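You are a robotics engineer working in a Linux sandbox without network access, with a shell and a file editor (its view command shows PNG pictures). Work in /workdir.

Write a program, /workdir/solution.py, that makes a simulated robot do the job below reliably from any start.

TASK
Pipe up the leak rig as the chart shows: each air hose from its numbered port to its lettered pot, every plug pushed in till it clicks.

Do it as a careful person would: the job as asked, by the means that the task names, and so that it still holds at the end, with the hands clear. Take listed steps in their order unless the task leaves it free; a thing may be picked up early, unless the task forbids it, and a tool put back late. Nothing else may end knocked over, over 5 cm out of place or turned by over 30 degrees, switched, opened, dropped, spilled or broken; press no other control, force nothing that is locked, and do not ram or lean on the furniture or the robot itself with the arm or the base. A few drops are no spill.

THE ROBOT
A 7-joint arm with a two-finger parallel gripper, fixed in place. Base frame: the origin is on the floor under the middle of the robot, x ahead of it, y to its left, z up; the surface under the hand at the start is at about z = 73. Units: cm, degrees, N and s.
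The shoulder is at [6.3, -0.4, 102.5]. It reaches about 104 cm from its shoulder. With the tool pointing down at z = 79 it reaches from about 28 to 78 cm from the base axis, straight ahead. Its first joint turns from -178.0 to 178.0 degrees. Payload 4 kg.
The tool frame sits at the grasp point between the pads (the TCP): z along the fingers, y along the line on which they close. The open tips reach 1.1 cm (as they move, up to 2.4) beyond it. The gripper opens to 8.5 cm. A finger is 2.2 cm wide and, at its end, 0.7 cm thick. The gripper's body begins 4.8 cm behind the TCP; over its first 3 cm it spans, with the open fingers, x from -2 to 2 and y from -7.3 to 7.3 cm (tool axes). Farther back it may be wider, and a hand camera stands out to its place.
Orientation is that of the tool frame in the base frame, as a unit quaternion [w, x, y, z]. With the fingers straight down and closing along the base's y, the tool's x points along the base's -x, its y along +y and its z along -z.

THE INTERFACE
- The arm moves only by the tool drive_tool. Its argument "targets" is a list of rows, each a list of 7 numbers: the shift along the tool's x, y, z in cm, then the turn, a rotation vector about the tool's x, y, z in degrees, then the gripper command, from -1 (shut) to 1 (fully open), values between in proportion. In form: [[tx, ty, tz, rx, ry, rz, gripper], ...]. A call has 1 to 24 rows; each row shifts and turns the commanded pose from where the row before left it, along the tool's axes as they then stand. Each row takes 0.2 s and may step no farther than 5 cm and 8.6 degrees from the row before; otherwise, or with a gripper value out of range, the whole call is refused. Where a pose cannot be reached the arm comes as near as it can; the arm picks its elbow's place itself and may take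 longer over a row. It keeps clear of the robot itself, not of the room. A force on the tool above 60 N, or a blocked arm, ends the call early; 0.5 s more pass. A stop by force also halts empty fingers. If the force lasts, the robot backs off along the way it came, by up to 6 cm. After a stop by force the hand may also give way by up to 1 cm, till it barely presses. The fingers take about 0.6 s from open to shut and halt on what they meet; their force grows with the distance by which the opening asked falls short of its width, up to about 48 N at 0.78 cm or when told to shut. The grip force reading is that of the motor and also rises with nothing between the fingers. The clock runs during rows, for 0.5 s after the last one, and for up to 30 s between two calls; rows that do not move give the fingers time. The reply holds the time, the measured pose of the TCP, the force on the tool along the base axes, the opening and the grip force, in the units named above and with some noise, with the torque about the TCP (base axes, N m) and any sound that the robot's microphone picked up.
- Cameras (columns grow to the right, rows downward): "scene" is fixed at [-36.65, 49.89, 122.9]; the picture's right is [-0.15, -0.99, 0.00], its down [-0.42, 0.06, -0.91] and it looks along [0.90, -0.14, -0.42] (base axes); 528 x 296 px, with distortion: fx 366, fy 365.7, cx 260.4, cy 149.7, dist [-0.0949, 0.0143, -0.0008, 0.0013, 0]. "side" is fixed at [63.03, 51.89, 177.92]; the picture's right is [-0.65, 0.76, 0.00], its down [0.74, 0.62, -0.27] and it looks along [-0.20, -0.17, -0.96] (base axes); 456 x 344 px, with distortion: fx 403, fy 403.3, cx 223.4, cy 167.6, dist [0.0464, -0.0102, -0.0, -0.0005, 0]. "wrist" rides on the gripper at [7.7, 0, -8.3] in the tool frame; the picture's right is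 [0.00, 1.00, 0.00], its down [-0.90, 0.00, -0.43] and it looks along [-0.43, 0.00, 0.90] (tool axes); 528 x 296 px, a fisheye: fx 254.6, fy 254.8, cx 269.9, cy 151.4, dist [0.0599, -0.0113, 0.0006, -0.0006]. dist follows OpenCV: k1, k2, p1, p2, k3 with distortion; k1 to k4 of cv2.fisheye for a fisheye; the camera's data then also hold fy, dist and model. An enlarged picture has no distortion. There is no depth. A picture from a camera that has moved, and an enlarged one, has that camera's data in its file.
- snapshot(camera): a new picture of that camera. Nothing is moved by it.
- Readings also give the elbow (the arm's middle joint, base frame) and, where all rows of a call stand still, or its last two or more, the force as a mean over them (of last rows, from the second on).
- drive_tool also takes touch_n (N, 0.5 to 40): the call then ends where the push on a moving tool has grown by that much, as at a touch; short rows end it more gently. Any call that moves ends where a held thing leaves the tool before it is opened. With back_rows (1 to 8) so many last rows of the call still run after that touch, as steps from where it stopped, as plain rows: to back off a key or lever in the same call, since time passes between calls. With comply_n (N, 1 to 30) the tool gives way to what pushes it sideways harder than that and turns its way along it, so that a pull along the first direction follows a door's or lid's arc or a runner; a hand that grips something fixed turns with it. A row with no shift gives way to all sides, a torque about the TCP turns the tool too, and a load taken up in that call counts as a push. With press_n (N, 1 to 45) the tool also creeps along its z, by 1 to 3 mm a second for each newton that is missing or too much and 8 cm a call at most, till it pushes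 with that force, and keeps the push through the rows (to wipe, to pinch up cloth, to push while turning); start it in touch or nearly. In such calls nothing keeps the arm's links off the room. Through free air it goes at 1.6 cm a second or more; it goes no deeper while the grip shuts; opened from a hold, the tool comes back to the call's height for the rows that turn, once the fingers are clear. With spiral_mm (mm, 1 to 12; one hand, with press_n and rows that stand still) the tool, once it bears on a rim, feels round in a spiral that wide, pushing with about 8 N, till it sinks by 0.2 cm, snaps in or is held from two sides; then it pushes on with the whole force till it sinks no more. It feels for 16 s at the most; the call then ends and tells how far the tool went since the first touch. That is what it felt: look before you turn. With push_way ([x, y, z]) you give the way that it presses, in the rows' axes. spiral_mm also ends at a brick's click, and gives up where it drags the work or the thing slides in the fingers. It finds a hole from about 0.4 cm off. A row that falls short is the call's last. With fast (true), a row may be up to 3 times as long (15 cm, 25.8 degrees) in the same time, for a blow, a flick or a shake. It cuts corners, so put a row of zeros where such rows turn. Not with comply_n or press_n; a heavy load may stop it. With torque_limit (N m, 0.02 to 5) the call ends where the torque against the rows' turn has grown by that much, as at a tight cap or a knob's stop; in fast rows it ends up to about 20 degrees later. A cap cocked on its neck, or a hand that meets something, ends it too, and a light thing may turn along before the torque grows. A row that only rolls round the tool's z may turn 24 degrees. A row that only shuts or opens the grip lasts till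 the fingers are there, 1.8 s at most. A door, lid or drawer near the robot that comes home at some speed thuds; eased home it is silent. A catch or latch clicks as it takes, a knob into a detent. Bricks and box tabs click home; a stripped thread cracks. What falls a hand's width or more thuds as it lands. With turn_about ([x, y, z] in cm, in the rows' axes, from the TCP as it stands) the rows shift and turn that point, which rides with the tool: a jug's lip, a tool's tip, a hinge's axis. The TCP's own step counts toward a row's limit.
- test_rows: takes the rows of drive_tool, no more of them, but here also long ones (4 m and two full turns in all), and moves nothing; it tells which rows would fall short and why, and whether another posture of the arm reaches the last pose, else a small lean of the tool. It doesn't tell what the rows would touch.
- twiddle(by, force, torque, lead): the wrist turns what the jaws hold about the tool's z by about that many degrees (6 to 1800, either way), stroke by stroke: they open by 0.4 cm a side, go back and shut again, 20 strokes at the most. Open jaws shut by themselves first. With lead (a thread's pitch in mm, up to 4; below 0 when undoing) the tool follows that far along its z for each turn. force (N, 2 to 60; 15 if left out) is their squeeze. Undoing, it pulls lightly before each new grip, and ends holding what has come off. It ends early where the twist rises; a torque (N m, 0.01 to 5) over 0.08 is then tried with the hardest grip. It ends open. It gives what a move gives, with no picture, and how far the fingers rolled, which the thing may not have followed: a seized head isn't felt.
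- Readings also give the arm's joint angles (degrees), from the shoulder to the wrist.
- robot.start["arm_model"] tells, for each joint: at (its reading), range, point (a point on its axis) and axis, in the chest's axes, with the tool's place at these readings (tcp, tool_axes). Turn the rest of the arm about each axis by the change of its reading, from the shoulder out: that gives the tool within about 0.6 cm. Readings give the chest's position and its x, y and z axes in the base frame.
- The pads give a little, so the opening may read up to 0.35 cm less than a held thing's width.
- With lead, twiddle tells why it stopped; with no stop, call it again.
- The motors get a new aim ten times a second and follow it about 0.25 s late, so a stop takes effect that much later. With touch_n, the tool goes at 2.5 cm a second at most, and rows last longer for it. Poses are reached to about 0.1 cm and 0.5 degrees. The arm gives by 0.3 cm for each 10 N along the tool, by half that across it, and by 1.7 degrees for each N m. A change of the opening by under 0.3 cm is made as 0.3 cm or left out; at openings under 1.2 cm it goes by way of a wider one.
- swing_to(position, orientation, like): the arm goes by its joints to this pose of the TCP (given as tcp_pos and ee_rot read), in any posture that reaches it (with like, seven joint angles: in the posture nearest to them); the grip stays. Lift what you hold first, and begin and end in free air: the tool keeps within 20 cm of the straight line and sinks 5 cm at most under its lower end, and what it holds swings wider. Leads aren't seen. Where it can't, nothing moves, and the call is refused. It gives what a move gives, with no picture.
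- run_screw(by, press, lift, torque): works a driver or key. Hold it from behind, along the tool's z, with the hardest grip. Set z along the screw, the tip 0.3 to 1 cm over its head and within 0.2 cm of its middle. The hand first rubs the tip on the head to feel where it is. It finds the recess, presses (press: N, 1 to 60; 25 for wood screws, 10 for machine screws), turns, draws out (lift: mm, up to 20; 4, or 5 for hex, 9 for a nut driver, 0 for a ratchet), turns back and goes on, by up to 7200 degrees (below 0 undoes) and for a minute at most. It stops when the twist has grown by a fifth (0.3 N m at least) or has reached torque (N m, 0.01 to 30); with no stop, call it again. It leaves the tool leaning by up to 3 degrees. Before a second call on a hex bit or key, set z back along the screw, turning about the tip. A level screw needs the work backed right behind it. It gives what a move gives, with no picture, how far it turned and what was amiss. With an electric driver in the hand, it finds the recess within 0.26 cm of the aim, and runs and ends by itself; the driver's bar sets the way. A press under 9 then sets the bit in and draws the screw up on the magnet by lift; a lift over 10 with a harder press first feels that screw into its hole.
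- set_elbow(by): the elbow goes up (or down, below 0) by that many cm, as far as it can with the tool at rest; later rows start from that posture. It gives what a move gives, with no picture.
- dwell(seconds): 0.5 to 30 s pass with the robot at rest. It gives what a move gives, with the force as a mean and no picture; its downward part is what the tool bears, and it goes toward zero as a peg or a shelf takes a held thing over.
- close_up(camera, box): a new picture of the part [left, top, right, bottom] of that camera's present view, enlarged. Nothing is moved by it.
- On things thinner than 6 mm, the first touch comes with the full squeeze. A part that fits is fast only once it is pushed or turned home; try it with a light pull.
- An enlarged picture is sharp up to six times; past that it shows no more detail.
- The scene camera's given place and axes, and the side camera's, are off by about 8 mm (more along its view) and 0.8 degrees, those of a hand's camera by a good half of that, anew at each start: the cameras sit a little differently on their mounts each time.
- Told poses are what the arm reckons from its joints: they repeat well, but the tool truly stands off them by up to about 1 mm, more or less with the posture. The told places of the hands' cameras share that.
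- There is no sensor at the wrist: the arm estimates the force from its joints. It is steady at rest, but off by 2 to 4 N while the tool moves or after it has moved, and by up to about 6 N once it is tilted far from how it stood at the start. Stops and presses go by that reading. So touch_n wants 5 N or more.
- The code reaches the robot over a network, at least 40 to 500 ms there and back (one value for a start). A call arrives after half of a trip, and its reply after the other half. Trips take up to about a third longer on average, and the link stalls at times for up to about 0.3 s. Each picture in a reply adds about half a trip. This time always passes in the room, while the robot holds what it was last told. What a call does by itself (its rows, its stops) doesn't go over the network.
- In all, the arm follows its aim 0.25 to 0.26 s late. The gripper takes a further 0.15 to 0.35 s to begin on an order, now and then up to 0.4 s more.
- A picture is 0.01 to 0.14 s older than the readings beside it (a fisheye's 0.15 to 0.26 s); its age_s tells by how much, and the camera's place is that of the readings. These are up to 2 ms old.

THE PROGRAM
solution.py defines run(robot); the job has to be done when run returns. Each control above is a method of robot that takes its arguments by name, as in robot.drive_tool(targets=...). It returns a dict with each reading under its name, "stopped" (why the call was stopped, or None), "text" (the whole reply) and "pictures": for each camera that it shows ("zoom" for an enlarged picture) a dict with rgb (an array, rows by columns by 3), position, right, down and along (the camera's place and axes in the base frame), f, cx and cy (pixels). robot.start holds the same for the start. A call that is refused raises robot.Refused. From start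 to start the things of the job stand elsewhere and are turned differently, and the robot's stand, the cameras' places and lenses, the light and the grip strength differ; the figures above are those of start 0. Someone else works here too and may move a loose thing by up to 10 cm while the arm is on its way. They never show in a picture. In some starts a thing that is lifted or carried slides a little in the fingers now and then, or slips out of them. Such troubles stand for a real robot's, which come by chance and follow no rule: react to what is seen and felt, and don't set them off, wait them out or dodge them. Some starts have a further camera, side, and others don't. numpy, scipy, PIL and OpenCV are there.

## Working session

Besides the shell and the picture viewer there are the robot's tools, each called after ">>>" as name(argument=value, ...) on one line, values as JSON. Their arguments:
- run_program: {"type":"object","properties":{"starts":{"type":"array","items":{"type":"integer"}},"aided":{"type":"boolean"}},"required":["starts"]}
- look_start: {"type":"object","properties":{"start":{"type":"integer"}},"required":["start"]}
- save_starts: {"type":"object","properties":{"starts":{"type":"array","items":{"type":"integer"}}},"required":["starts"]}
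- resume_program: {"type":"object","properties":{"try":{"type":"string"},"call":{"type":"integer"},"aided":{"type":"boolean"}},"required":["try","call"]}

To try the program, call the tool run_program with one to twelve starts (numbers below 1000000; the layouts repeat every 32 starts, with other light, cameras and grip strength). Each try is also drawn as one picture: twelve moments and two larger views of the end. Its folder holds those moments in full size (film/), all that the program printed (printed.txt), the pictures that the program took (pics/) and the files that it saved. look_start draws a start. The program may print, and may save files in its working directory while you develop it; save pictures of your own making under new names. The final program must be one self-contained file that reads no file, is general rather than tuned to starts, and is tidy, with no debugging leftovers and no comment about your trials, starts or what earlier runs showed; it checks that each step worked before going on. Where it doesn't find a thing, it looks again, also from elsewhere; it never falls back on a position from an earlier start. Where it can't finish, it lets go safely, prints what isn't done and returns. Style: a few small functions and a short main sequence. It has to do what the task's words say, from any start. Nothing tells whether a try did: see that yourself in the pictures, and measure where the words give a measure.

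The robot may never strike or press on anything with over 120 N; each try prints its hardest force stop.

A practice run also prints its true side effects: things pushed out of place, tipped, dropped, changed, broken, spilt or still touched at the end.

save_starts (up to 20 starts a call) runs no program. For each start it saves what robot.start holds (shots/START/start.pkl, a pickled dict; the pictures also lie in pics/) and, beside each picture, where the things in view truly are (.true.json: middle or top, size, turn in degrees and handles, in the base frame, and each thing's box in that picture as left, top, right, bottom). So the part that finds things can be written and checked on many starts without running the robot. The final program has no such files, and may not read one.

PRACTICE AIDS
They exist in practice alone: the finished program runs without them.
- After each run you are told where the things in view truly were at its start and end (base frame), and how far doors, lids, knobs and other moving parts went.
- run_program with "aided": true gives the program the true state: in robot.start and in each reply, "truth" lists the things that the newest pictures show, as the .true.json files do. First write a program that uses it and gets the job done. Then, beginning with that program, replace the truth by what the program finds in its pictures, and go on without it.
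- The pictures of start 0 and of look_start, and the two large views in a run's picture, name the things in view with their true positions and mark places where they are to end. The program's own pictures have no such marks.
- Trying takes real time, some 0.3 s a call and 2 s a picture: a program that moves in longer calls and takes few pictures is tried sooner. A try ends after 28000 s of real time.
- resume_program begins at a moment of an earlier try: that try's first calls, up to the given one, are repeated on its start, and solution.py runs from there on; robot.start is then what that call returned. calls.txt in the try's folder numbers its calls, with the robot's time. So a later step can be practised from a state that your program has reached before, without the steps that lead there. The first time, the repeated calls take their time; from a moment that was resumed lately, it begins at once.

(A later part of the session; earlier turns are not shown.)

>>> run_program(starts=[5121,5123,5125,5129,5134,5138,5140,5142,5145,5147,5149,5150], aided=false)

```text
start 5121: the program ran to its end; ended at 1507 s after 919 calls; force stops 0; side effects: none; picture: runs/049_start5121/film.png
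truly, at the start (base frame, cm): air hose middle [16.0, 46.5, 73.3]; hose plug middle [21.7, 38.6, 73.7], turned 63.0 degrees; hose plug middle [24.6, 42.0, 73.7], turned 75.0 degrees; air hose middle [54.9, 0.8, 73.3]; hose plug middle [48.0, 7.6, 73.7], turned -159.0 degrees; hose plug middle [51.7, 10.0, 73.7], turned 66.0 degrees; air hose middle [19.7, 54.2, 73.3]; hose plug middle [25.8, 46.6, 73.7], turned 87.0 degrees; hose plug middle [28.5, 50.1, 73.7], turned 140.0 degrees; air hose middle [74.2, 15.3, 73.3]; hose plug middle [64.6, 16.8, 73.7], turned -164.0 degrees; hose plug middle [66.2, 20.8, 73.7], turned 80.0 degrees; air hose middle [27.2, 59.9, 73.3]; hose plug middle [32.3, 51.7, 73.7], turned 80.0 degrees; hose plug middle [35.4, 54.8, 73.7], turned 133.0 degrees
truly, at the end (base frame, cm): air hose middle [35.0, 39.5, 83.9]; hose plug middle [30.4, 34.7, 78.1], turned 20.0 degrees; hose plug middle [43.8, 39.6, 80.1], turned 161.0 degrees; air hose middle [43.1, 27.6, 83.0]; hose plug middle [52.3, 31.1, 80.1], turned -83.0 degrees; hose plug middle [34.7, 30.4, 78.1], turned 143.0 degrees; air hose middle [35.9, 34.6, 82.6]; hose plug middle [39.6, 43.8, 80.1], turned 10.0 degrees; hose plug middle [38.9, 26.2, 78.1], turned -30.0 degrees; air hose middle [50.3, 22.3, 87.3]; hose plug middle [43.1, 21.9, 78.1], turned -125.0 degrees; hose plug middle [56.6, 26.9, 80.1], turned -56.0 degrees; air hose middle [48.3, 26.1, 85.5]; hose plug middle [47.4, 17.7, 78.1], turned 120.0 degrees; hose plug middle [48.1, 35.3, 80.1], turned -164.0 degrees; hose chart middle [53.0, 55.9, 86.3], turned -49.0 degrees
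black hose, socket C: the fingers closed to 0.0 cm instead of 0.44
all ten plugs are home

start 5123: the program ran to its end; ended at 4498 s after 2213 calls; force stops 0; side effects: none; picture: runs/049_start5123/film.png
truly, at the start (base frame, cm): air hose middle [21.9, 54.7, 73.3]; hose plug middle [23.9, 45.0, 73.7], turned 59.0 degrees; hose plug middle [26.3, 46.8, 73.7], turned 22.0 degrees; air hose middle [65.1, 5.3, 73.3]; hose plug middle [58.7, 12.6, 73.7], turned -164.0 degrees; hose plug middle [62.6, 14.7, 73.7], turned 61.0 degrees; air hose middle [31.7, 60.7, 73.8]; hose plug middle [34.2, 51.9, 73.7], turned 8.0 degrees; hose plug middle [37.5, 53.6, 73.9], turned 17.0 degrees; air hose middle [80.2, 17.2, 73.3]; hose plug middle [72.2, 22.7, 73.7], turned 170.0 degrees; hose plug middle [75.5, 25.7, 73.7], turned 55.0 degrees; air hose middle [31.8, 65.2, 73.3]; hose plug middle [37.0, 57.0, 73.7], turned 161.0 degrees; hose plug middle [40.1, 60.1, 73.7], turned 131.0 degrees
truly, at the end (base frame, cm): air hose middle [46.5, 40.2, 83.3]; hose plug middle [50.9, 46.7, 80.1], turned 118.0 degrees; hose plug middle [37.5, 41.7, 78.1], turned -174.0 degrees; air hose middle [50.9, 37.4, 80.6]; hose plug middle [59.4, 38.2, 80.1], turned -50.0 degrees; hose plug middle [41.7, 37.5, 78.1], turned -51.0 degrees; air hose middle [48.4, 36.6, 81.7]; hose plug middle [45.7, 39.3, 74.6], turned -35.0 degrees; hose plug middle [46.0, 33.3, 78.1], turned 62.0 degrees; air hose middle [55.7, 34.7, 84.1]; hose plug middle [63.6, 34.0, 80.1], turned 59.0 degrees; hose plug middle [50.2, 29.0, 78.1], turned -18.0 degrees; air hose middle [52.7, 33.9, 84.7]; hose plug middle [54.4, 24.8, 78.1], turned 170.0 degrees; hose plug middle [55.1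, 42.4, 80.1], turned -79.0 degrees; hose chart middle [60.3, 61.6, 86.3], turned -46.0 degrees
green hose, socket A: the plug did not find the hole
green hose, socket 3: no loose plug shows
green hose, socket 3: no loose plug shows
green hose, socket 3: the green plug can't be reached
green hose, socket 3: the hose caught on something
green hose, socket 3: the hose could not be lifted
green hose, socket 3: the hose caught on something
green hose, socket 3: the green plug can't be reached
green hose, socket 3: the hose could not be lifted
green hose, socket 3: the hose caught on something
green hose, socket 3: the green plug can't be reached
green hose, socket 3: the green plug can't be reached
green hose, socket 3: the hose caught on something
green hose, socket 3: the hose caught on something
the plug is not home in socket A
not done: no plug is home in A

start 5125: the program ran to its end; ended at 1966 s after 904 calls; force stops 0; side effects: none; picture: runs/049_start5125/film.png
truly, at the start (base frame, cm): air hose middle [15.6, 64.5, 73.3]; hose plug middle [17.1, 54.9, 73.7], turned 36.0 degrees; hose plug middle [21.2, 56.5, 73.7], turned 49.0 degrees; air hose middle [61.4, 17.7, 73.3]; hose plug middle [52.7, 22.1, 73.7], turned -142.0 degrees; hose plug middle [55.5, 25.5, 73.7], turned 83.0 degrees; air hose middle [23.4, 66.8, 73.3]; hose plug middle [27.1, 57.8, 73.7], turned 71.0 degrees; hose plug middle [30.7, 60.3, 73.7], turned 123.0 degrees; air hose middle [67.6, 24.5, 73.3]; hose plug middle [60.2, 30.9, 73.7], turned 164.0 degrees; hose plug middle [63.8, 33.5, 73.7], turned 48.0 degrees; air hose middle [28.2, 75.6, 73.3]; hose plug middle [33.2, 67.3, 73.7], turned 80.0 degrees; hose plug middle [36.3, 70.4, 73.7], turned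 132.0 degrees
truly, at the end (base frame, cm): air hose middle [39.1, 47.4, 81.9]; hose plug middle [43.8, 53.7, 80.1], turned 107.0 degrees; hose plug middle [30.4, 48.8, 78.1], turned -171.0 degrees; air hose middle [43.0, 43.2, 80.7]; hose plug middle [52.3, 45.3, 80.1], turned -41.0 degrees; hose plug middle [34.6, 44.6, 78.1], turned 170.0 degrees; air hose middle [40.5, 47.9, 81.8]; hose plug middle [39.6, 58.0, 80.1], turned -161.0 degrees; hose plug middle [38.9, 40.3, 78.1], turned -3.0 degrees; air hose middle [50.2, 38.0, 86.1]; hose plug middle [56.6, 41.0, 80.1], turned 33.0 degrees; hose plug middle [43.1, 36.1, 78.1], turned 42.0 degrees; air hose middle [46.4, 41.2, 80.7]; hose plug middle [47.4, 31.8, 78.1], turned -166.0 degrees; hose plug middle [48.1, 49.5, 80.1], turned -153.0 degrees; hose chart middle [59.0, 73.3, 86.3], turned -34.0 degrees
all ten plugs are home

start 5129: the program ran to its end; ended at 1638 s after 1007 calls; force stops 0; side effects: none; picture: runs/049_start5129/film.png
truly, at the start (base frame, cm): air hose middle [15.7, 57.3, 73.3]; hose plug middle [24.0, 52.3, 73.7], turned -111.0 degrees; hose plug middle [25.3, 56.4, 73.7], turned -111.0 degrees; air hose middle [66.9, 20.1, 73.3]; hose plug middle [57.1, 20.5, 73.7], turned -118.0 degrees; hose plug middle [58.3, 24.7, 73.7], turned 104.0 degrees; air hose middle [26.6, 75.8, 73.5]; hose plug middle [26.2, 66.2, 73.7], turned -171.0 degrees; hose plug middle [29.4, 66.6, 73.7], turned -172.0 degrees; air hose middle [71.5, 26.5, 73.3]; hose plug middle [62.6, 30.2, 73.7], turned -170.0 degrees; hose plug middle [65.1, 33.8, 73.7], turned 67.0 degrees; air hose middle [27.5, 78.9, 73.5]; hose plug middle [35.2, 73.1, 73.7], turned 62.0 degrees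; hose plug middle [36.6, 76.1, 73.7], turned 61.0 degrees
truly, at the end (base frame, cm): air hose middle [39.4, 59.4, 81.7]; hose plug middle [33.9, 52.4, 78.1], turned -52.0 degrees; hose plug middle [47.4, 57.3, 80.1], turned -17.0 degrees; air hose middle [47.3, 46.6, 81.1]; hose plug middle [55.8, 48.8, 80.1], turned -24.0 degrees; hose plug middle [38.2, 48.1, 78.1], turned -99.0 degrees; air hose middle [39.0, 53.0, 83.6]; hose plug middle [43.1, 61.5, 80.1], turned 134.0 degrees; hose plug middle [42.4, 43.9, 78.1], turned 106.0 degrees; air hose middle [51.9, 46.2, 84.0]; hose plug middle [60.1, 44.6, 80.1], turned 81.0 degrees; hose plug middle [46.7, 39.6, 78.1], turned 8.0 degrees; air hose middle [51.7, 44.2, 84.4]; hose plug middle [51.6, 53.0, 80.1], turned 174.0 degrees; hose plug middle [50.9, 35.4, 78.1], turned 84.0 degrees; hose chart middle [58.2, 78.5, 86.3], turned -54.0 degrees
green hose, socket A: a swing was stopped: the held thing left the tool; the commanded pose is now the measured one
all ten plugs are home

start 5134: the program ran to its end; ended at 1797 s after 1053 calls; force stops 0; side effects: none; picture: runs/049_start5134/film.png
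truly, at the start (base frame, cm): air hose middle [14.1, 67.8, 73.3]; hose plug middle [20.4, 60.4, 73.7], turned 68.0 degrees; hose plug middle [23.0, 64.0, 73.7], turned 82.0 degrees; air hose middle [67.0, 24.8, 73.5]; hose plug middle [57.8, 27.1, 73.7], turned 65.0 degrees; hose plug middle [58.5, 28.8, 73.7], turned 75.0 degrees; air hose middle [23.8, 67.7, 73.3]; hose plug middle [28.8, 59.2, 73.7], turned 62.0 degrees; hose plug middle [31.7, 62.4, 73.7], turned 146.0 degrees; air hose middle [72.4, 25.5, 73.4]; hose plug middle [67.7, 33.9, 73.7], turned -165.0 degrees; hose plug middle [72.2, 35.4, 73.7], turned -168.0 degrees; air hose middle [26.6, 77.1, 73.3]; hose plug middle [31.6, 68.8, 73.7], turned 79.0 degrees; hose plug middle [34.8, 71.9, 73.7], turned 132.0 degrees
truly, at the end (base frame, cm): air hose middle [38.7, 53.5, 82.0]; hose plug middle [33.9, 52.3, 78.1], turned -171.0 degrees; hose plug middle [47.4, 57.3, 80.1], turned 54.0 degrees; air hose middle [46.0, 46.3, 83.6]; hose plug middle [55.8, 48.8, 80.1], turned 174.0 degrees; hose plug middle [38.2, 48.1, 78.1], turned 149.0 degrees; air hose middle [43.1, 51.9, 81.5]; hose plug middle [43.1, 61.5, 80.1], turned -173.0 degrees; hose plug middle [42.4, 43.9, 78.1], turned -47.0 degrees; air hose middle [53.2, 42.5, 86.3]; hose plug middle [60.1, 44.6, 80.1], turned 60.0 degrees; hose plug middle [46.7, 39.6, 78.1], turned 59.0 degrees; air hose middle [50.4, 44.1, 84.4]; hose plug middle [51.6, 53.0, 80.1], turned -4.0 degrees; hose plug middle [50.9, 35.4, 78.1], turned 172.0 degrees; hose chart middle [61.2, 78.5, 86.3], turned -61.0 degrees
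yellow hose, socket D: the fingers met something before they were round the plug
yellow hose, socket D: the fingers met something before they were round the plug
all ten plugs are home

start 5138: the program ran to its end; ended at 4974 s after 3334 calls; force stops 0; side effects: none; picture: runs/049_start5138/film.png
truly, at the start (base frame, cm): air hose middle [4.6, 58.6, 73.3]; hose plug middle [9.0, 50.0, 73.7], turned 54.0 degrees; hose plug middle [12.3, 52.8, 73.7], turned 67.0 degrees; air hose middle [51.5, 10.3, 73.3]; hose plug middle [44.6, 17.2, 73.7], turned -160.0 degrees; hose plug middle [48.4, 19.5, 73.7], turned 65.0 degrees; air hose middle [11.7, 65.8, 73.3]; hose plug middle [14.7, 56.6, 73.7], turned 67.0 degrees; hose plug middle [18.5, 58.9, 73.7], turned 119.0 degrees; air hose middle [63.9, 25.4, 73.3]; hose plug middle [57.1, 32.4, 73.7], turned 159.0 degrees; hose plug middle [60.9, 34.7, 73.7], turned 43.0 degrees; air hose middle [15.1, 72.6, 73.3]; hose plug middle [21.8, 65.6, 73.7], turned 92.0 degrees; hose plug middle [24.2, 69.3, 73.7], turned 145.0 degrees
truly, at the end (base frame, cm): air hose middle [25.4, 48.8, 79.7]; hose plug middle [23.1, 47.7, 75.1], turned 118.0 degrees; hose plug middle [33.2, 50.2, 80.1], turned 25.0 degrees; air hose middle [32.2, 40.5, 80.6]; hose plug middle [41.7, 41.7, 80.1], turned -41.0 degrees; hose plug middle [24.0, 41.0, 78.4], turned -106.0 degrees; air hose middle [26.7, 46.5, 80.7]; hose plug middle [28.3, 36.8, 78.1], turned -113.0 degrees; hose plug middle [29.0, 54.4, 80.1], turned 167.0 degrees; air hose middle [38.8, 34.9, 85.9]; hose plug middle [45.9, 37.5, 80.2], turned -19.0 degrees; hose plug middle [32.5, 32.5, 78.1], turned 63.0 degrees; air hose middle [35.2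, 22.8, 78.5]; hose plug middle [36.8, 28.3, 78.1], turned 114.0 degrees; hose plug middle [43.0, 27.6, 73.8], turned 119.0 degrees; hose chart middle [44.2, 72.1, 86.3], turned -36.0 degrees
yellow hose, socket 2: the plug did not find the hole
the plug is not home in socket 2
black hose, socket C: the black plug can't be reached
black hose, socket C: the black plug can't be reached
black hose, socket C: the black plug can't be reached
black hose, socket C: the black plug can't be reached
black hose, socket C: the black plug can't be reached
black hose, socket C: the black plug can't be reached
black hose, socket C: the black plug can't be reached
black hose, socket C: the black plug can't be reached
red hose, socket B: the fingers met something before they were round the plug
the plug is not home in socket 1
blue hose, socket E: the plug did not find the hole
blue hose, socket 4: the plug did not find the hole
yellow hose, socket 2: the hose could not be lifted
yellow hose, socket 2: the fingers met something before they were round the plug
yellow hose, socket 2: the hose could not be lifted
yellow hose, socket 2: the fingers met something before they were round the plug
black hose, socket C: the black plug can't be reached
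black hose, socket C: the black plug can't be reached
black hose, socket C: the black plug can't be reached
black hose, socket C: the black plug can't be reached
red hose, socket 1: the hose caught on something
red hose, socket 1: the plug did not find the hole
red hose, socket 1: the plug did not get past the socket's mouth
red hose, socket 1: the plug did not find the hole
yellow hose, socket 2: the fingers met something before they were round the plug
yellow hose, socket 2: the hose could not be lifted
yellow hose, socket 2: the hose could not be lifted
black hose, socket C: the black plug can't be reached
black hose, socket C: the black plug can't be reached
black hose, socket C: the black plug can't be reached
red hose, socket 1: the plug did not find the hole
red hose, socket 1: the plug did not find the hole
red hose, socket 1: the plug did not find the hole
not done: no plug is home in 1, 2, C

start 5140: the program ran to its end; ended at 1782 s after 1035 calls; force stops 0; side effects: none; picture: runs/049_start5140/film.png
truly, at the start (base frame, cm): air hose middle [12.7, 58.1, 73.3]; hose plug middle [19.4, 51.1, 73.7], turned 71.0 degrees; hose plug middle [21.8, 54.8, 73.7], turned 84.0 degrees; air hose middle [64.5, 10.4, 73.3]; hose plug middle [56.0, 15.3, 73.7], turned -145.0 degrees; hose plug middle [59.0, 18.5, 73.7], turned 80.0 degrees; air hose middle [20.5, 62.7, 73.3]; hose plug middle [27.0, 55.5, 73.7], turned 91.0 degrees; hose plug middle [29.5, 59.1, 73.7], turned 143.0 degrees; air hose middle [75.9, 18.2, 73.3]; hose plug middle [67.6, 23.1, 73.7], turned 174.0 degrees; hose plug middle [70.6, 26.3, 73.7], turned 59.0 degrees; air hose middle [29.8, 73.8, 73.3]; hose plug middle [32.2, 64.4, 73.7], turned 63.0 degrees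; hose plug middle [36.1, 66.4, 73.7], turned 115.0 degrees
truly, at the end (base frame, cm): air hose middle [42.7, 44.7, 82.0]; hose plug middle [33.9, 45.3, 78.1], turned -161.0 degrees; hose plug middle [47.4, 50.2, 80.1], turned -123.0 degrees; air hose middle [46.9, 41.3, 79.6]; hose plug middle [55.9, 41.8, 80.1], turned -55.0 degrees; hose plug middle [38.2, 41.0, 78.1], turned -157.0 degrees; air hose middle [41.5, 46.1, 82.4]; hose plug middle [43.1, 54.4, 80.1], turned -119.0 degrees; hose plug middle [42.4, 36.8, 78.1], turned -34.0 degrees; air hose middle [52.2, 37.1, 80.9]; hose plug middle [60.1, 37.5, 80.1], turned -57.0 degrees; hose plug middle [46.7, 32.6, 78.1], turned 12.0 degrees; air hose middle [51.4, 37.8, 80.3]; hose plug middle [50.9, 28.3, 78.1], turned -170.0 degrees; hose plug middle [51.6, 46.0, 80.1], turned -154.0 degrees; hose chart middle [54.8, 70.6, 86.3], turned -40.0 degrees
all ten plugs are home

start 5142: the program ran to its end; ended at 1496 s after 933 calls; force stops 0; side effects: none; picture: runs/049_start5142/film.png
truly, at the start (base frame, cm): air hose middle [9.3, 60.8, 73.3]; hose plug middle [16.0, 53.8, 73.7], turned 71.0 degrees; hose plug middle [18.4, 57.5, 73.7], turned 85.0 degrees; air hose middle [59.1, 16.2, 73.3]; hose plug middle [50.3, 20.4, 73.7], turned -141.0 degrees; hose plug middle [53.1, 23.9, 73.7], turned 85.0 degrees; air hose middle [17.7, 63.0, 73.3]; hose plug middle [25.1, 56.8, 73.7], turned 110.0 degrees; hose plug middle [27.1, 60.7, 73.7], turned 145.0 degrees; air hose middle [65.5, 23.1, 73.3]; hose plug middle [59.6, 30.9, 73.7], turned 152.0 degrees; hose plug middle [63.6, 32.7, 73.7], turned 37.0 degrees; air hose middle [25.4, 76.5, 73.3]; hose plug middle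 [27.8, 67.2, 73.7], turned 63.0 degrees; hose plug middle [31.7, 69.2, 73.7], turned 116.0 degrees
truly, at the end (base frame, cm): air hose middle [38.9, 47.6, 84.3]; hose plug middle [30.4, 48.8, 78.1], turned -150.0 degrees; hose plug middle [43.8, 53.7, 80.1], turned -118.0 degrees; air hose middle [43.6, 42.2, 81.5]; hose plug middle [52.3, 45.3, 80.1], turned -40.0 degrees; hose plug middle [34.7, 44.5, 78.1], turned -146.0 degrees; air hose middle [36.0, 49.2, 84.3]; hose plug middle [39.6, 58.0, 80.1], turned -29.0 degrees; hose plug middle [38.9, 40.4, 78.1], turned -28.0 degrees; air hose middle [50.0, 38.1, 86.3]; hose plug middle [56.6, 41.0, 80.1], turned 39.0 degrees; hose plug middle [43.1, 36.1, 78.1], turned 43.0 degrees; air hose middle [46.8, 40.7, 85.4]; hose plug middle [47.4, 31.8, 78.1], turned 127.0 degrees; hose plug middle [48.1, 49.5, 80.1], turned -110.0 degrees; hose chart middle [52.0, 76.4, 86.3], turned -48.0 degrees
all ten plugs are home

start 5145: the program ran to its end; ended at 2051 s after 1020 calls; force stops 0; side effects: none; picture: runs/049_start5145/film.png
truly, at the start (base frame, cm): air hose middle [10.7, 52.1, 73.3]; hose plug middle [16.5, 44.3, 73.7], turned 64.0 degrees; hose plug middle [19.3, 47.7, 73.7], turned 76.0 degrees; air hose middle [61.7, 6.6, 73.3]; hose plug middle [52.7, 10.3, 73.7], turned -137.0 degrees; hose plug middle [55.2, 13.9, 73.7], turned 88.0 degrees; air hose middle [18.4, 61.8, 73.3]; hose plug middle [24.7, 54.5, 73.7], turned 89.0 degrees; hose plug middle [27.3, 58.0, 73.7], turned 142.0 degrees; air hose middle [76.4, 23.8, 73.3]; hose plug middle [67.0, 26.3, 73.7], turned -170.0 degrees; hose plug middle [69.1, 30.2, 73.7], turned 74.0 degrees; air hose middle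 [24.3, 68.9, 73.3]; hose plug middle [30.2, 61.3, 73.7], turned 86.0 degrees; hose plug middle [33.0, 64.7, 73.7], turned 139.0 degrees
truly, at the end (base frame, cm): air hose middle [38.4, 40.6, 83.1]; hose plug middle [30.4, 41.7, 78.1], turned 51.0 degrees; hose plug middle [43.8, 46.7, 80.1], turned 163.0 degrees; air hose middle [43.4, 35.2, 81.4]; hose plug middle [52.3, 38.2, 80.1], turned -61.0 degrees; hose plug middle [34.7, 37.5, 78.1], turned -143.0 degrees; air hose middle [39.1, 42.0, 81.8]; hose plug middle [39.6, 50.9, 80.1], turned -163.0 degrees; hose plug middle [38.9, 33.2, 78.1], turned -20.0 degrees; air hose middle [49.3, 32.6, 86.4]; hose plug middle [56.6, 34.0, 80.1], turned 55.0 degrees; hose plug middle [43.1, 28.9, 78.1], turned 9.0 degrees; air hose middle [46.6, 33.7, 85.4]; hose plug middle [47.4, 24.8, 78.1], turned 122.0 degrees; hose plug middle [48.1, 42.4, 80.1], turned -100.0 degrees; hose chart middle [47.7, 68.4, 86.3], turned -46.0 degrees
black hose, socket C: the fingers met something before they were round the plug
all ten plugs are home

start 5147: the program ran to its end; ended at 1695 s after 1031 calls; force stops 0; side effects: none; picture: runs/049_start5147/film.png
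truly, at the start (base frame, cm): air hose middle [6.5, 61.6, 73.3]; hose plug middle [13.3, 54.6, 73.7], turned 72.0 degrees; hose plug middle [15.7, 58.4, 73.7], turned 84.0 degrees; air hose middle [59.6, 24.0, 73.3]; hose plug middle [49.9, 25.9, 73.7], turned -124.0 degrees; hose plug middle [51.8, 29.9, 73.7], turned 175.0 degrees; air hose middle [15.5, 66.2, 73.3]; hose plug middle [24.1, 61.7, 73.7], turned 111.0 degrees; hose plug middle [25.2, 65.9, 73.7], turned 164.0 degrees; air hose middle [67.4, 24.0, 73.5]; hose plug middle [59.5, 29.2, 73.8], turned -123.0 degrees; hose plug middle [62.2, 32.3, 73.7], turned -139.0 degrees; air hose middle [23.6, 77.4, 73.3]; hose plug middle [28.2, 68.9, 73.7], turned 77.0 degrees; hose plug middle [31.5, 71.8, 73.7], turned 130.0 degrees
truly, at the end (base frame, cm): air hose middle [36.1, 51.2, 82.2]; hose plug middle [40.3, 57.3, 80.1], turned 107.0 degrees; hose plug middle [26.9, 52.3, 78.1], turned -160.0 degrees; air hose middle [40.0, 45.6, 81.7]; hose plug middle [48.8, 48.8, 80.1], turned -42.0 degrees; hose plug middle [31.1, 48.1, 78.1], turned -147.0 degrees; air hose middle [32.3, 52.6, 83.8]; hose plug middle [36.1, 61.5, 80.1], turned -32.0 degrees; hose plug middle [35.3, 43.8, 78.1], turned -36.0 degrees; air hose middle [44.7, 45.9, 84.9]; hose plug middle [53.0, 44.6, 80.1], turned 144.0 degrees; hose plug middle [39.6, 39.6, 78.1], turned 8.0 degrees; air hose middle [47.7, 43.9, 84.2]; hose plug middle [43.8, 35.4, 78.1], turned 99.0 degrees; hose plug middle [44.5, 53.0, 80.1], turned -92.0 degrees; hose chart middle [53.3, 72.9, 86.3], turned -50.0 degrees
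black hose, socket C: the fingers closed to 0.0 cm instead of 1.5
black hose, socket C: the fingers closed to 0.0 cm instead of 0.44
black hose, socket C: the fingers closed to 0.0 cm instead of 0.44
all ten plugs are home

start 5149: the program ran to its end; ended at 2105 s after 1098 calls; force stops 0; side effects: none; picture: runs/049_start5149/film.png
truly, at the start (base frame, cm): air hose middle [16.9, 60.8, 73.3]; hose plug middle [23.8, 54.0, 73.7], turned 73.0 degrees; hose plug middle [26.1, 57.8, 73.7], turned 85.0 degrees; air hose middle [64.5, 10.7, 73.3]; hose plug middle [59.1, 18.8, 73.7], turned -176.0 degrees; hose plug middle [63.2, 20.3, 73.7], turned 49.0 degrees; air hose middle [27.0, 66.7, 73.3]; hose plug middle [33.2, 59.3, 73.7], turned 89.0 degrees; hose plug middle [35.9, 62.8, 73.7], turned 141.0 degrees; air hose middle [77.7, 24.7, 73.3]; hose plug middle [68.6, 28.0, 73.7], turned -175.0 degrees; hose plug middle [71.0, 31.7, 73.7], turned 69.0 degrees; air hose middle [35.4, 75.3, 73.3]; hose plug middle [40.4, 67.0, 73.7], turned 80.0 degrees; hose plug middle [43.6, 70.1, 73.7], turned 133.0 degrees
truly, at the end (base frame, cm): air hose middle [46.2, 48.1, 82.3]; hose plug middle [37.5, 48.8, 78.1], turned -161.0 degrees; hose plug middle [50.9, 53.7, 80.1], turned -120.0 degrees; air hose middle [50.7, 42.1, 81.5]; hose plug middle [59.4, 45.2, 80.1], turned -31.0 degrees; hose plug middle [41.7, 44.6, 78.1], turned -122.0 degrees; air hose middle [45.7, 49.8, 82.6]; hose plug middle [46.7, 58.0, 80.1], turned -147.0 degrees; hose plug middle [46.0, 40.3, 78.1], turned -82.0 degrees; air hose middle [56.7, 39.0, 86.1]; hose plug middle [63.6, 41.0, 80.1], turned 71.0 degrees; hose plug middle [50.2, 36.1, 78.1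], turned 68.0 degrees; air hose middle [55.7, 40.4, 85.4]; hose plug middle [54.4, 31.8, 78.1], turned 124.0 degrees; hose plug middle [55.2, 49.5, 80.1], turned -117.0 degrees; hose chart middle [63.5, 71.9, 86.3], turned -40.0 degrees
all ten plugs are home

start 5150: the program ran to its end; ended at 1597 s after 896 calls; force stops 0; side effects: none; picture: runs/049_start5150/film.png
truly, at the start (base frame, cm): air hose middle [19.4, 47.9, 73.3]; hose plug middle [27.1, 41.9, 73.7], turned 81.0 degrees; hose plug middle [28.9, 46.0, 73.7], turned 99.0 degrees; air hose middle [70.8, 7.4, 73.3]; hose plug middle [64.2, 14.6, 73.7], turned -163.0 degrees; hose plug middle [68.1, 16.7, 73.7], turned 62.0 degrees; air hose middle [26.1, 64.1, 73.3]; hose plug middle [29.6, 55.1, 73.7], turned 70.0 degrees; hose plug middle [33.3, 57.5, 73.7], turned 123.0 degrees; air hose middle [78.0, 16.2, 73.3]; hose plug middle [69.7, 21.2, 73.7], turned 174.0 degrees; hose plug middle [72.7, 24.3, 73.7], turned 59.0 degrees; air hose middle [35.0, 66.4, 73.3]; hose plug middle [41.9, 59.6, 73.7], turned 93.0 degrees; hose plug middle [44.2, 63.3, 73.7], turned 146.0 degrees
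truly, at the end (base frame, cm): air hose middle [45.5, 44.6, 80.3]; hose plug middle [50.9, 46.7, 80.1], turned 71.0 degrees; hose plug middle [37.5, 41.7, 78.1], turned -67.0 degrees; air hose middle [50.1, 35.4, 81.4]; hose plug middle [59.4, 38.2, 80.1], turned -52.0 degrees; hose plug middle [41.7, 37.5, 78.1], turned 169.0 degrees; air hose middle [44.8, 42.4, 82.9]; hose plug middle [46.6, 50.9, 80.1], turned -151.0 degrees; hose plug middle [46.0, 33.2, 78.1], turned -27.0 degrees; air hose middle [54.9, 34.7, 83.8]; hose plug middle [63.6, 34.0, 80.1], turned -103.0 degrees; hose plug middle [50.2, 29.0, 78.1], turned 22.0 degrees; air hose middle [52.1, 34.0, 84.3]; hose plug middle [54.4, 24.8, 78.1], turned 170.0 degrees; hose plug middle [55.1, 42.4, 80.1], turned -69.0 degrees; hose chart middle [62.1, 67.9, 86.3], turned -51.0 degrees
red hose, socket 1: a swing was stopped: the held thing left the tool; the commanded pose is now the measured one
all ten plugs are home
```

```bash
cd /workdir && md5sum solution.py lib.py && ls runs | tail -14 && ls runs/049_start5123 && ls runs/049_start5123/pics | wc -l && cat allpics.py && cat e.sh && cat build.sh
```

```text
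7a8fac0d7272cb359126a7adfe6df579  solution.py
7a8fac0d7272cb359126a7adfe6df579  lib.py
048_start4113
048_start4115
049_start5121
049_start5123
049_start5125
049_start5129
049_start5134
049_start5138
049_start5140
049_start5142
049_start5145
049_start5147
049_start5149
049_start5150
calls.txt
film
film.png
pics
printed.txt
solution.py
722
from dev import *
d=load(sys.argv[1]); lo,hi=map(int,sys.argv[2:4]); ims=[]; H=int(sys.argv[4]) if len(sys.argv)>4 else 250
for e in d['log']:
    n=int(e['tag'].split('@')[1])
    if lo<=n<=hi:
        im=e['pic']['rgb']; im=cv2.resize(np.ascontiguousarray(im[...,::-1]),(int(im.shape[1]*H/im.shape[0]),H),interpolation=cv2.INTER_AREA); cv2.putText(im,e['tag'],(2,14),0,.5,(255,0,255),2); ims.append(im)
W=1560; rows=[[]]
for im in ims:
    if sum(i.shape[1] for i in rows[-1])+im.shape[1]>W: rows.append([])
    rows[-1].append(im)
cv2.imwrite('v/j.png',np.vstack([np.pad(np.hstack(r),((0,0),(0,W-sum(i.shape[1] for i in r)),(0,0))) for r in rows]))
sh d.sh $1 | grep -v -e '^ look' -e '^ short' -e '^ home' -e '^ carry' -e '^tcp_pos' -e '^ee_rot' -e '^force' -e '^mean f' -e '^ft_t' -e '^grip_w' -e '^finger_f' -e 'fetch None drag None' | sed 's/; the commanded pose.*@/ @/' | cut -c1-190
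cd /workdir; cat src/a_base.py src/b_arm.py src/c_see.py src/d_plan.py src/e_act.py > full.py
grep -v '^ *note(' full.py > lib.py; cat full.py src/z_dbg.py $@ > solution.py; python3 -c "import solution, lib"
```

View /workdir/runs/049_start5123/film.png

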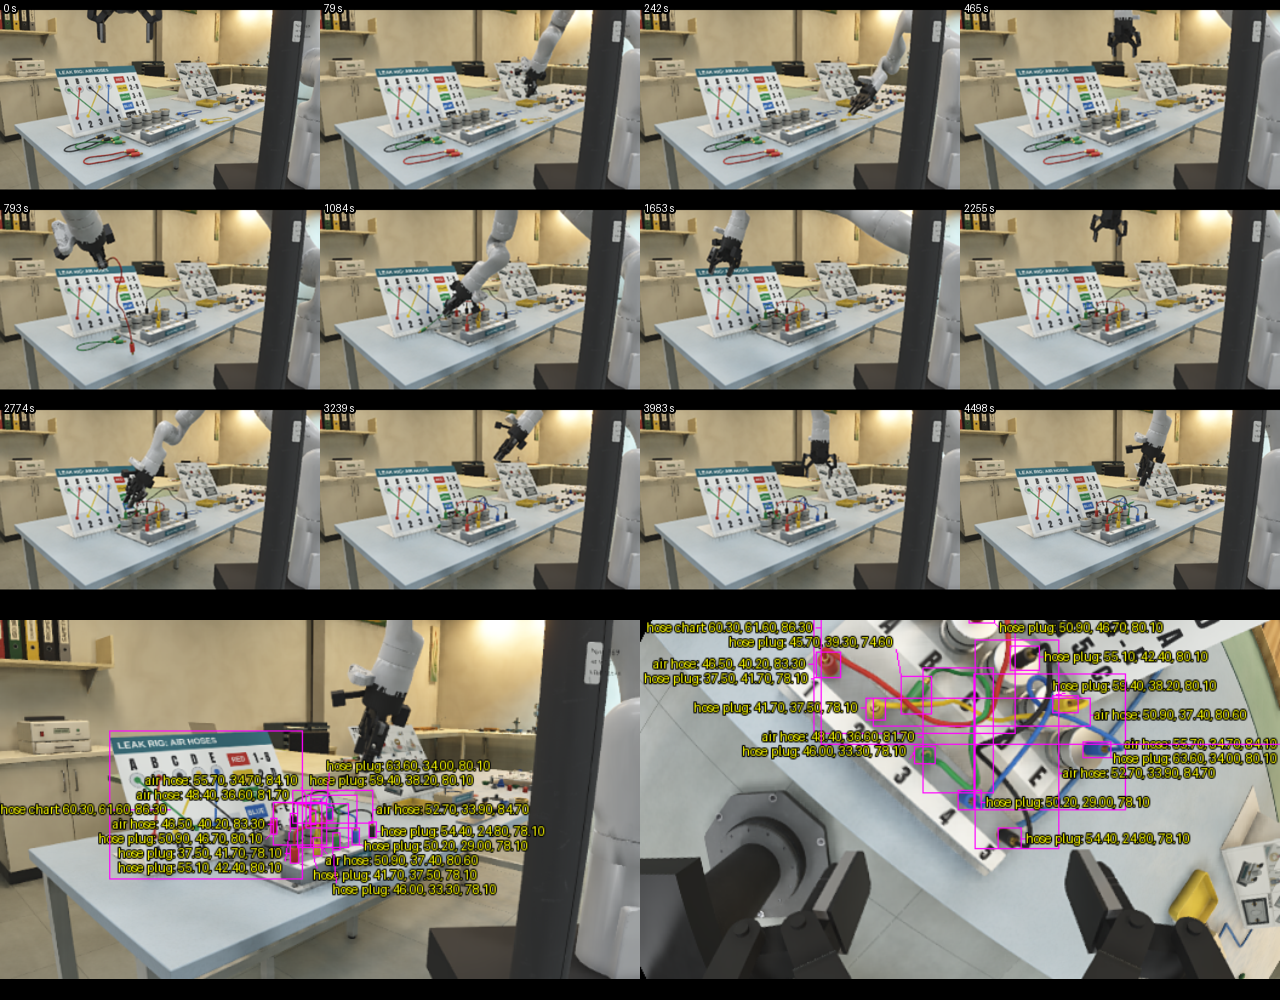

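View /workdir/runs/049_start5138/film.png

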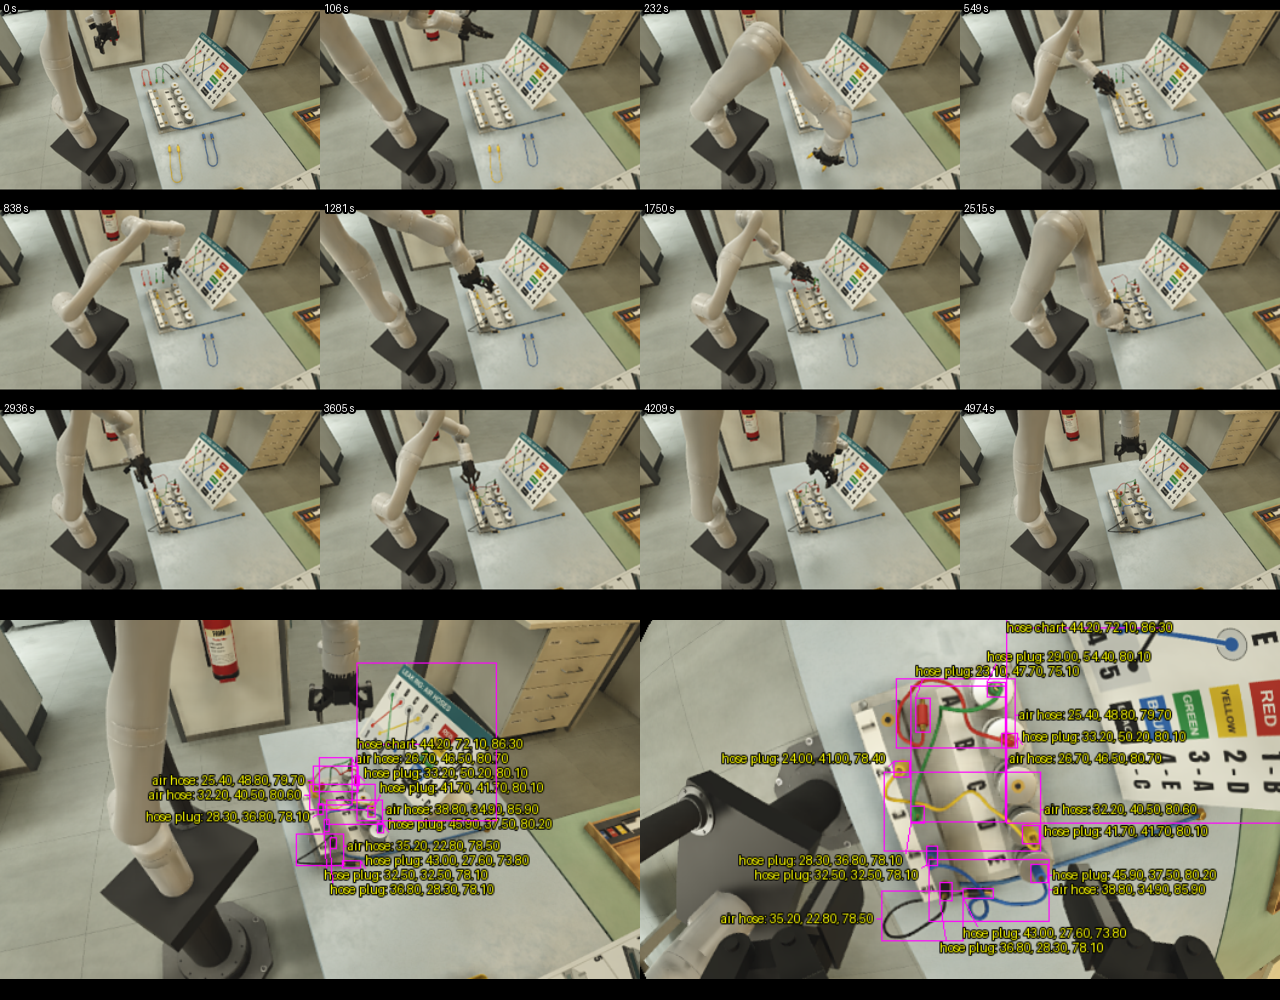

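```bash
cd /workdir && head -c 1500 runs/049_start5123/calls.txt; echo; ls runs/049_start5123/pics | head -8; cat src/z_dbg.py; cat dev.py; cat mkres.py; cat d.sh
```

```text
1 2.4 s swing_to
2 4.0 s dwell
3 4.3 s close_up
4 7.0 s swing_to
5 8.5 s dwell
6 8.9 s close_up
7 12.4 s swing_to
8 14.0 s dwell
9 14.4 s close_up
10 17.8 s swing_to
11 19.3 s dwell
12 19.6 s close_up
13 23.7 s swing_to
14 25.2 s dwell
15 25.6 s close_up
16 30.0 s swing_to
17 33.8 s swing_to
18 37.6 s swing_to
19 39.1 s dwell
20 39.5 s close_up
21 44.1 s swing_to
22 47.7 s swing_to
23 49.2 s dwell
24 49.6 s close_up
25 53.9 s swing_to
26 57.8 s swing_to
27 61.6 s swing_to
28 63.2 s dwell
29 63.6 s close_up
30 67.3 s swing_to
31 70.5 s swing_to
32 73.6 s swing_to
33 75.1 s dwell
34 75.5 s close_up
35 79.1 s swing_to
36 82.4 s swing_to
37 85.7 s swing_to
38 87.2 s dwell
39 87.5 s close_up
40 90.3 s swing_to
41 91.9 s dwell
42 92.3 s close_up
43 96.5 s swing_to
44 100.1 s swing_to
45 103.8 s swing_to
46 107.5 s swing_to
47 111.2 s swing_to
48 112.7 s dwell
49 113.1 s close_up
50 117.6 s swing_to
51 119.2 s dwell
52 119.5 s close_up
53 123.8 s swing_to
54 126.8 s swing_to
55 128.3 s dwell
56 128.7 s close_up
57 133.3 s swing_to
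58 134.8 s dwell
59 135.2 s close_up
60 138.9 s swing_to
61 142.3 s swing_to
62 143.8 s dwell
63 144.2 s close_up
64 147.2 s swing_to
65 148.8 s dwell
66 149.2 s close_up
67 157.5 s swing_to
68 160.4 s swing_to
69 162.0 s dwell
70 162.3 s close_up
71 166.4 s swing_to
72 170.1 s swing_to
73 171.6 s dwell
74 171.9 s close_up
75 175.1 s swing_to
76 176.7 s dwell
77 177.0 s close_up
78 184.8 s swing_to
79 188.4 s swing_to
80 192.0 s swing_to
81 193.5 s dwell
8
000_scene.json
000_scene.png
000_side.json
000_side.png
000_wrist.json
000_wrist.png
003_zoom.json
003_zoom.png


# ---- development only
import pickle, time, sys, os, copy, traceback, base64, zlib
np.set_printoptions(precision=2, suppress=True, linewidth=200, legacy='1.25')
LOG, G, T0, STATES, RESUME, SHOTS = [], {}, time.time(), [], None, True
_print = print
def note(*a):
    with open('dbg.txt', 'a') as f: _print(*a, file=f)
def print(*a):
    note('TROUBLE', *a); _print(*a, '@', G['arm'].robot.n)
def show(g): return g and (round(float(np.degrees(np.arctan2(*g.hold.axis[::2])))), g.opening, round(float(g.tool[2, 1]), 2), (g.out @ g.tool)[::2].round(1), round(float(g.out[2]), 1), round(float(g.cost), 1), g.q.round())
def true_offset(p):
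    T = [t for t in G.get('truth') or [] if t.get('name') == 'hose plug']
    t = T and min(T, key=lambda t: norm(t['centre'] - p.centre))
    return T and f"true {(t['centre'] - p.centre) @ G['arm'].tool} tilt {t.get('tilt')} vs {np.degrees(np.arccos(abs(p.axis[2]))):.0f}"
class Spy:
    def __init__(s, robot): s.r, s.start, s.Refused, s.n = robot, robot.start, robot.Refused, 0
    def __getattr__(s, k):
        def call(**kw):
            try: r = getattr(s.r, k)(**kw)
            except s.Refused as e: note('   !! refused', k, str(e)[:30], G['arm'].q.round(), np.round(kw.get('like', 0))); raise
            s.n += 1
            if k == 'swing_to' and np.abs(np.array(r['joint angles']) - kw['like']).max() > 10: note('   !! other posture', np.round(kw['like']), np.round(r['joint angles']))
            if r.get('stopped'): note('   !!', k, r['stopped'], '@', s.n)
            if 'out of reach' in r.get('text', ''): note('   !! out of reach', r['joint angles'])
            if r.get('heard'): note('   heard', r['heard'], '@', s.n)
            if k == 'close_up' and kw['camera'] == 'wrist':
                a = G['arm']; f = sys._getframe(1); G['truth'] = r.get('truth')
                while f.f_code.co_name in ('picture', 'picture_at', 'look', 'look_at_plug', 'views_of'): f = f.f_back
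                LOG.append(dict(tag=f"{f.f_code.co_name}@{s.n}", pic=r['pictures']['zoom'], tcp=a.tcp, tool=a.tool, width=a.width, truth=r.get('truth'), q=a.q, seated=dict(a.bench.seated)))
            return r
        return call
def shot(tag, half=30):
    a = G['arm']; p = a.robot.start.get('pictures', {}).get('scene')
    if p is None or not SHOTS: return
    X = a.tcp * .5 + a.bench.world([0, 6, 6]) * .5; c = (X - p['position']) @ np.array([p['right'], p['down'], p['along']]).T
    u = c[:2] / c[2] * p['f'] + [p['cx'], p['cy']]; h = half * p['f'] / c[2]; H, W = p['rgb'].shape[:2]
    try: r = a.robot.close_up(camera='scene', box=[float(x) for x in (max(0, u[0] - h), max(0, u[1] - h * .6), min(W - 1, u[0] + h), min(H - 1, u[1] + h * .6))])
    except a.robot.Refused: return
    LOG.append(dict(tag=f"S-{tag}@{a.robot.n}", pic=r['pictures']['zoom'], truth=r.get('truth')))
def save():
    a = G['arm']; b = a.bench
    pickle.dump(dict(log=LOG, origin=b.origin, axes=b.axes, chart=b.chart, err=a.camera_error, states=STATES, routes=G.get('routes'), start=a.robot.start), open('log.pkl', 'wb'))
def wrap(name, after=True):
    f = globals()[name]
    def g(*a, **k):
        if name == 'plug_in':
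            A = G['arm']; note(f'== state {len(STATES)} call {A.robot.n} t={A.reply["time"]:.0f} real={time.time() - T0:.0f}')
            STATES.append(dict(call=A.robot.n, bench=copy.deepcopy(vars(A.bench)), err=A.camera_error, args=a[2:], opening=A.opening))
        try: return f(*a, **k)
        finally:
            if after: shot(name)
    globals()[name] = g
for _n in ('hang_and_trail', 'arch_over', 'let_go'): wrap(_n)
wrap('plug_in', False)
_init, _look_round, _run = Arm.__init__, look_round, run
def _i(s, *a): _init(s, *a); G['arm'] = s
Arm.__init__ = _i
def look_round(arm, bench):
    if RESUME:
        vars(bench).update(RESUME['bench']); arm.camera_error = RESUME['err']; G['routes'] = RESUME['routes']
    else: G['routes'] = _look_round(arm, bench)
    return G['routes']
def run(robot):
    spy = Spy(robot)
    if RESUME:
        pics = {k: dict(v, rgb=np.zeros(v['rgb'], np.uint8)) for k, v in RESUME['start']['pictures'].items()}
        spy.start = {**RESUME['start'], **robot.start, 'pictures': pics}; spy.n = RESUME['call']
    try: _run(spy)
    except KeyError as e:
        if 'experiment' not in str(e): traceback.print_exc(file=sys.stdout)
    except Exception: traceback.print_exc(file=sys.stdout)
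    finally:
        save(); _print('seated', ''.join(G['arm'].bench.seated), 'goes', len(STATES), 'real', round(time.time() - T0))
from lib import *
from lg import load
from show import tile
import glob,sys,time
np.set_printoptions(precision=2,suppress=True,linewidth=170)
def bench_of(d):
    b=Bench(73.); b.origin,b.axes,b.chart,b.found=d['origin'],d['axes'],d['chart'],True; return b
def view_of(d,e): return View(e['pic'],e['tcp'],e['tool'],e['width']).corrected(d['err'])
def draw(v,plugs,b=None):
    im=np.ascontiguousarray(v.rgb[...,::-1].astype(np.uint8))
    if b is not None:
        for x,y in v.project(b.soft()).astype(int):
            if 0<=x<im.shape[1] and 0<=y<im.shape[0]: im[y,x]=(255,0,255)
    Y,X=np.mgrid[:im.shape[0],:im.shape[1]]; R=v.ray(np.stack([X,Y],-1).reshape(-1,2).astype(float))
    for p in plugs:
        for m,c in zip(silhouette(v.position,R,p.centre,p.axis,.01),((255,255,0),(255,255,255))):
            cv2.drawContours(im,cv2.findContours((m>.5).reshape(X.shape).astype(np.uint8),cv2.RETR_LIST,cv2.CHAIN_APPROX_NONE)[0],-1,c,1)
    cv2.drawContours(im,cv2.findContours(1-v.clear,cv2.RETR_LIST,cv2.CHAIN_APPROX_NONE)[0],-1,(0,255,0),1)
    return im
class Fake:
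    Refused=KeyError
    def __init__(s,d): s.start=d['start']
def state_of(d,i):
    s=d['states'][i]; b=Bench(73.); vars(b).update(s['bench']); b.handled|=set(b.seated.values()); arm=Arm(Fake(d),b); arm.camera_error=s['err']; return arm,b
def scan_views(d,i):
    c=d['states'][i]['call']; L=[e for e in d['log'] if e['tag'].startswith('scan') and int(e['tag'].split('@')[1])>c][:3]
    return L,[view_of(d,e) for e in L]
def cloud(b,path='v/c.png',plugs=()):
    S=11; im=np.full((S*(45+28),S*110,3),235,np.uint8); col=dict(red=(0,0,220),yellow=(0,190,220),green=(0,160,0),blue=(220,60,0),black=(0,0,0))
    top=lambda p:(int((p[0]+55)*S),int((33-p[1])*S)); side=lambda p:(int((p[0]+55)*S),int((72-p[2])*S))
    for n,s in SOCKETS.items(): cv2.circle(im,top(s),8,(120,120,120),1); cv2.circle(im,side(s),5,(120,120,120),1)
    if b.chart is not None:
        a,c=[b.local(b.chart[0]+k*21*b.chart[1][:,0]) for k in(-1,1)]; cv2.line(im,top(a),top(c),(120,120,0),2)
    for c,P in b.hoses.items():
        for p in b.local(P): cv2.circle(im,top(p),1,col[c],-1); cv2.circle(im,side(p),1,col[c],-1)
    for p in plugs: cv2.line(im,top(b.local(p.centre-2.3*p.axis)),top(b.local(p.centre+2.3*p.axis)),(255,0,255),1)
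    cv2.imwrite(path,im)
# python3 mkres.py RUN STATE  -> src/t_res.py ; prints the call to resume from
import sys,pickle,base64,zlib,numpy as np
from lg import load
d=load(sys.argv[1]); s=dict(d['states'][int(sys.argv[2])]); st={k:v for k,v in d['start'].items() if k!='truth'}
st['pictures']={k:dict(v,rgb=v['rgb'].shape) for k,v in st['pictures'].items()}
s.update(start=st,routes=d['routes'])
open('src/t_res.py','w').write('RESUME = pickle.loads(zlib.decompress(base64.b64decode(%r)))\n'%base64.b64encode(zlib.compress(pickle.dumps(s))))
print('call',s['call'],s['args'])
for r in "$@"; do grep -v -e '^    -\?[0-9]' -e 'rock 0' -e 'carry shift \[0. 0. 0.' runs/$r/dbg.txt | sed 's/array(//g; s/\])/]/g; s/  */ /g; s/\[ /[/g' | cut -c1-230; done
```

```bash
cd /workdir && for r in 5123 5138; do echo == $r; grep -n -i "snap\|thud\|stopped\|left the" runs/049_start$r/calls.txt | cut -c1-200 | head -70; done
```

```text
== 5123
== 5138
```

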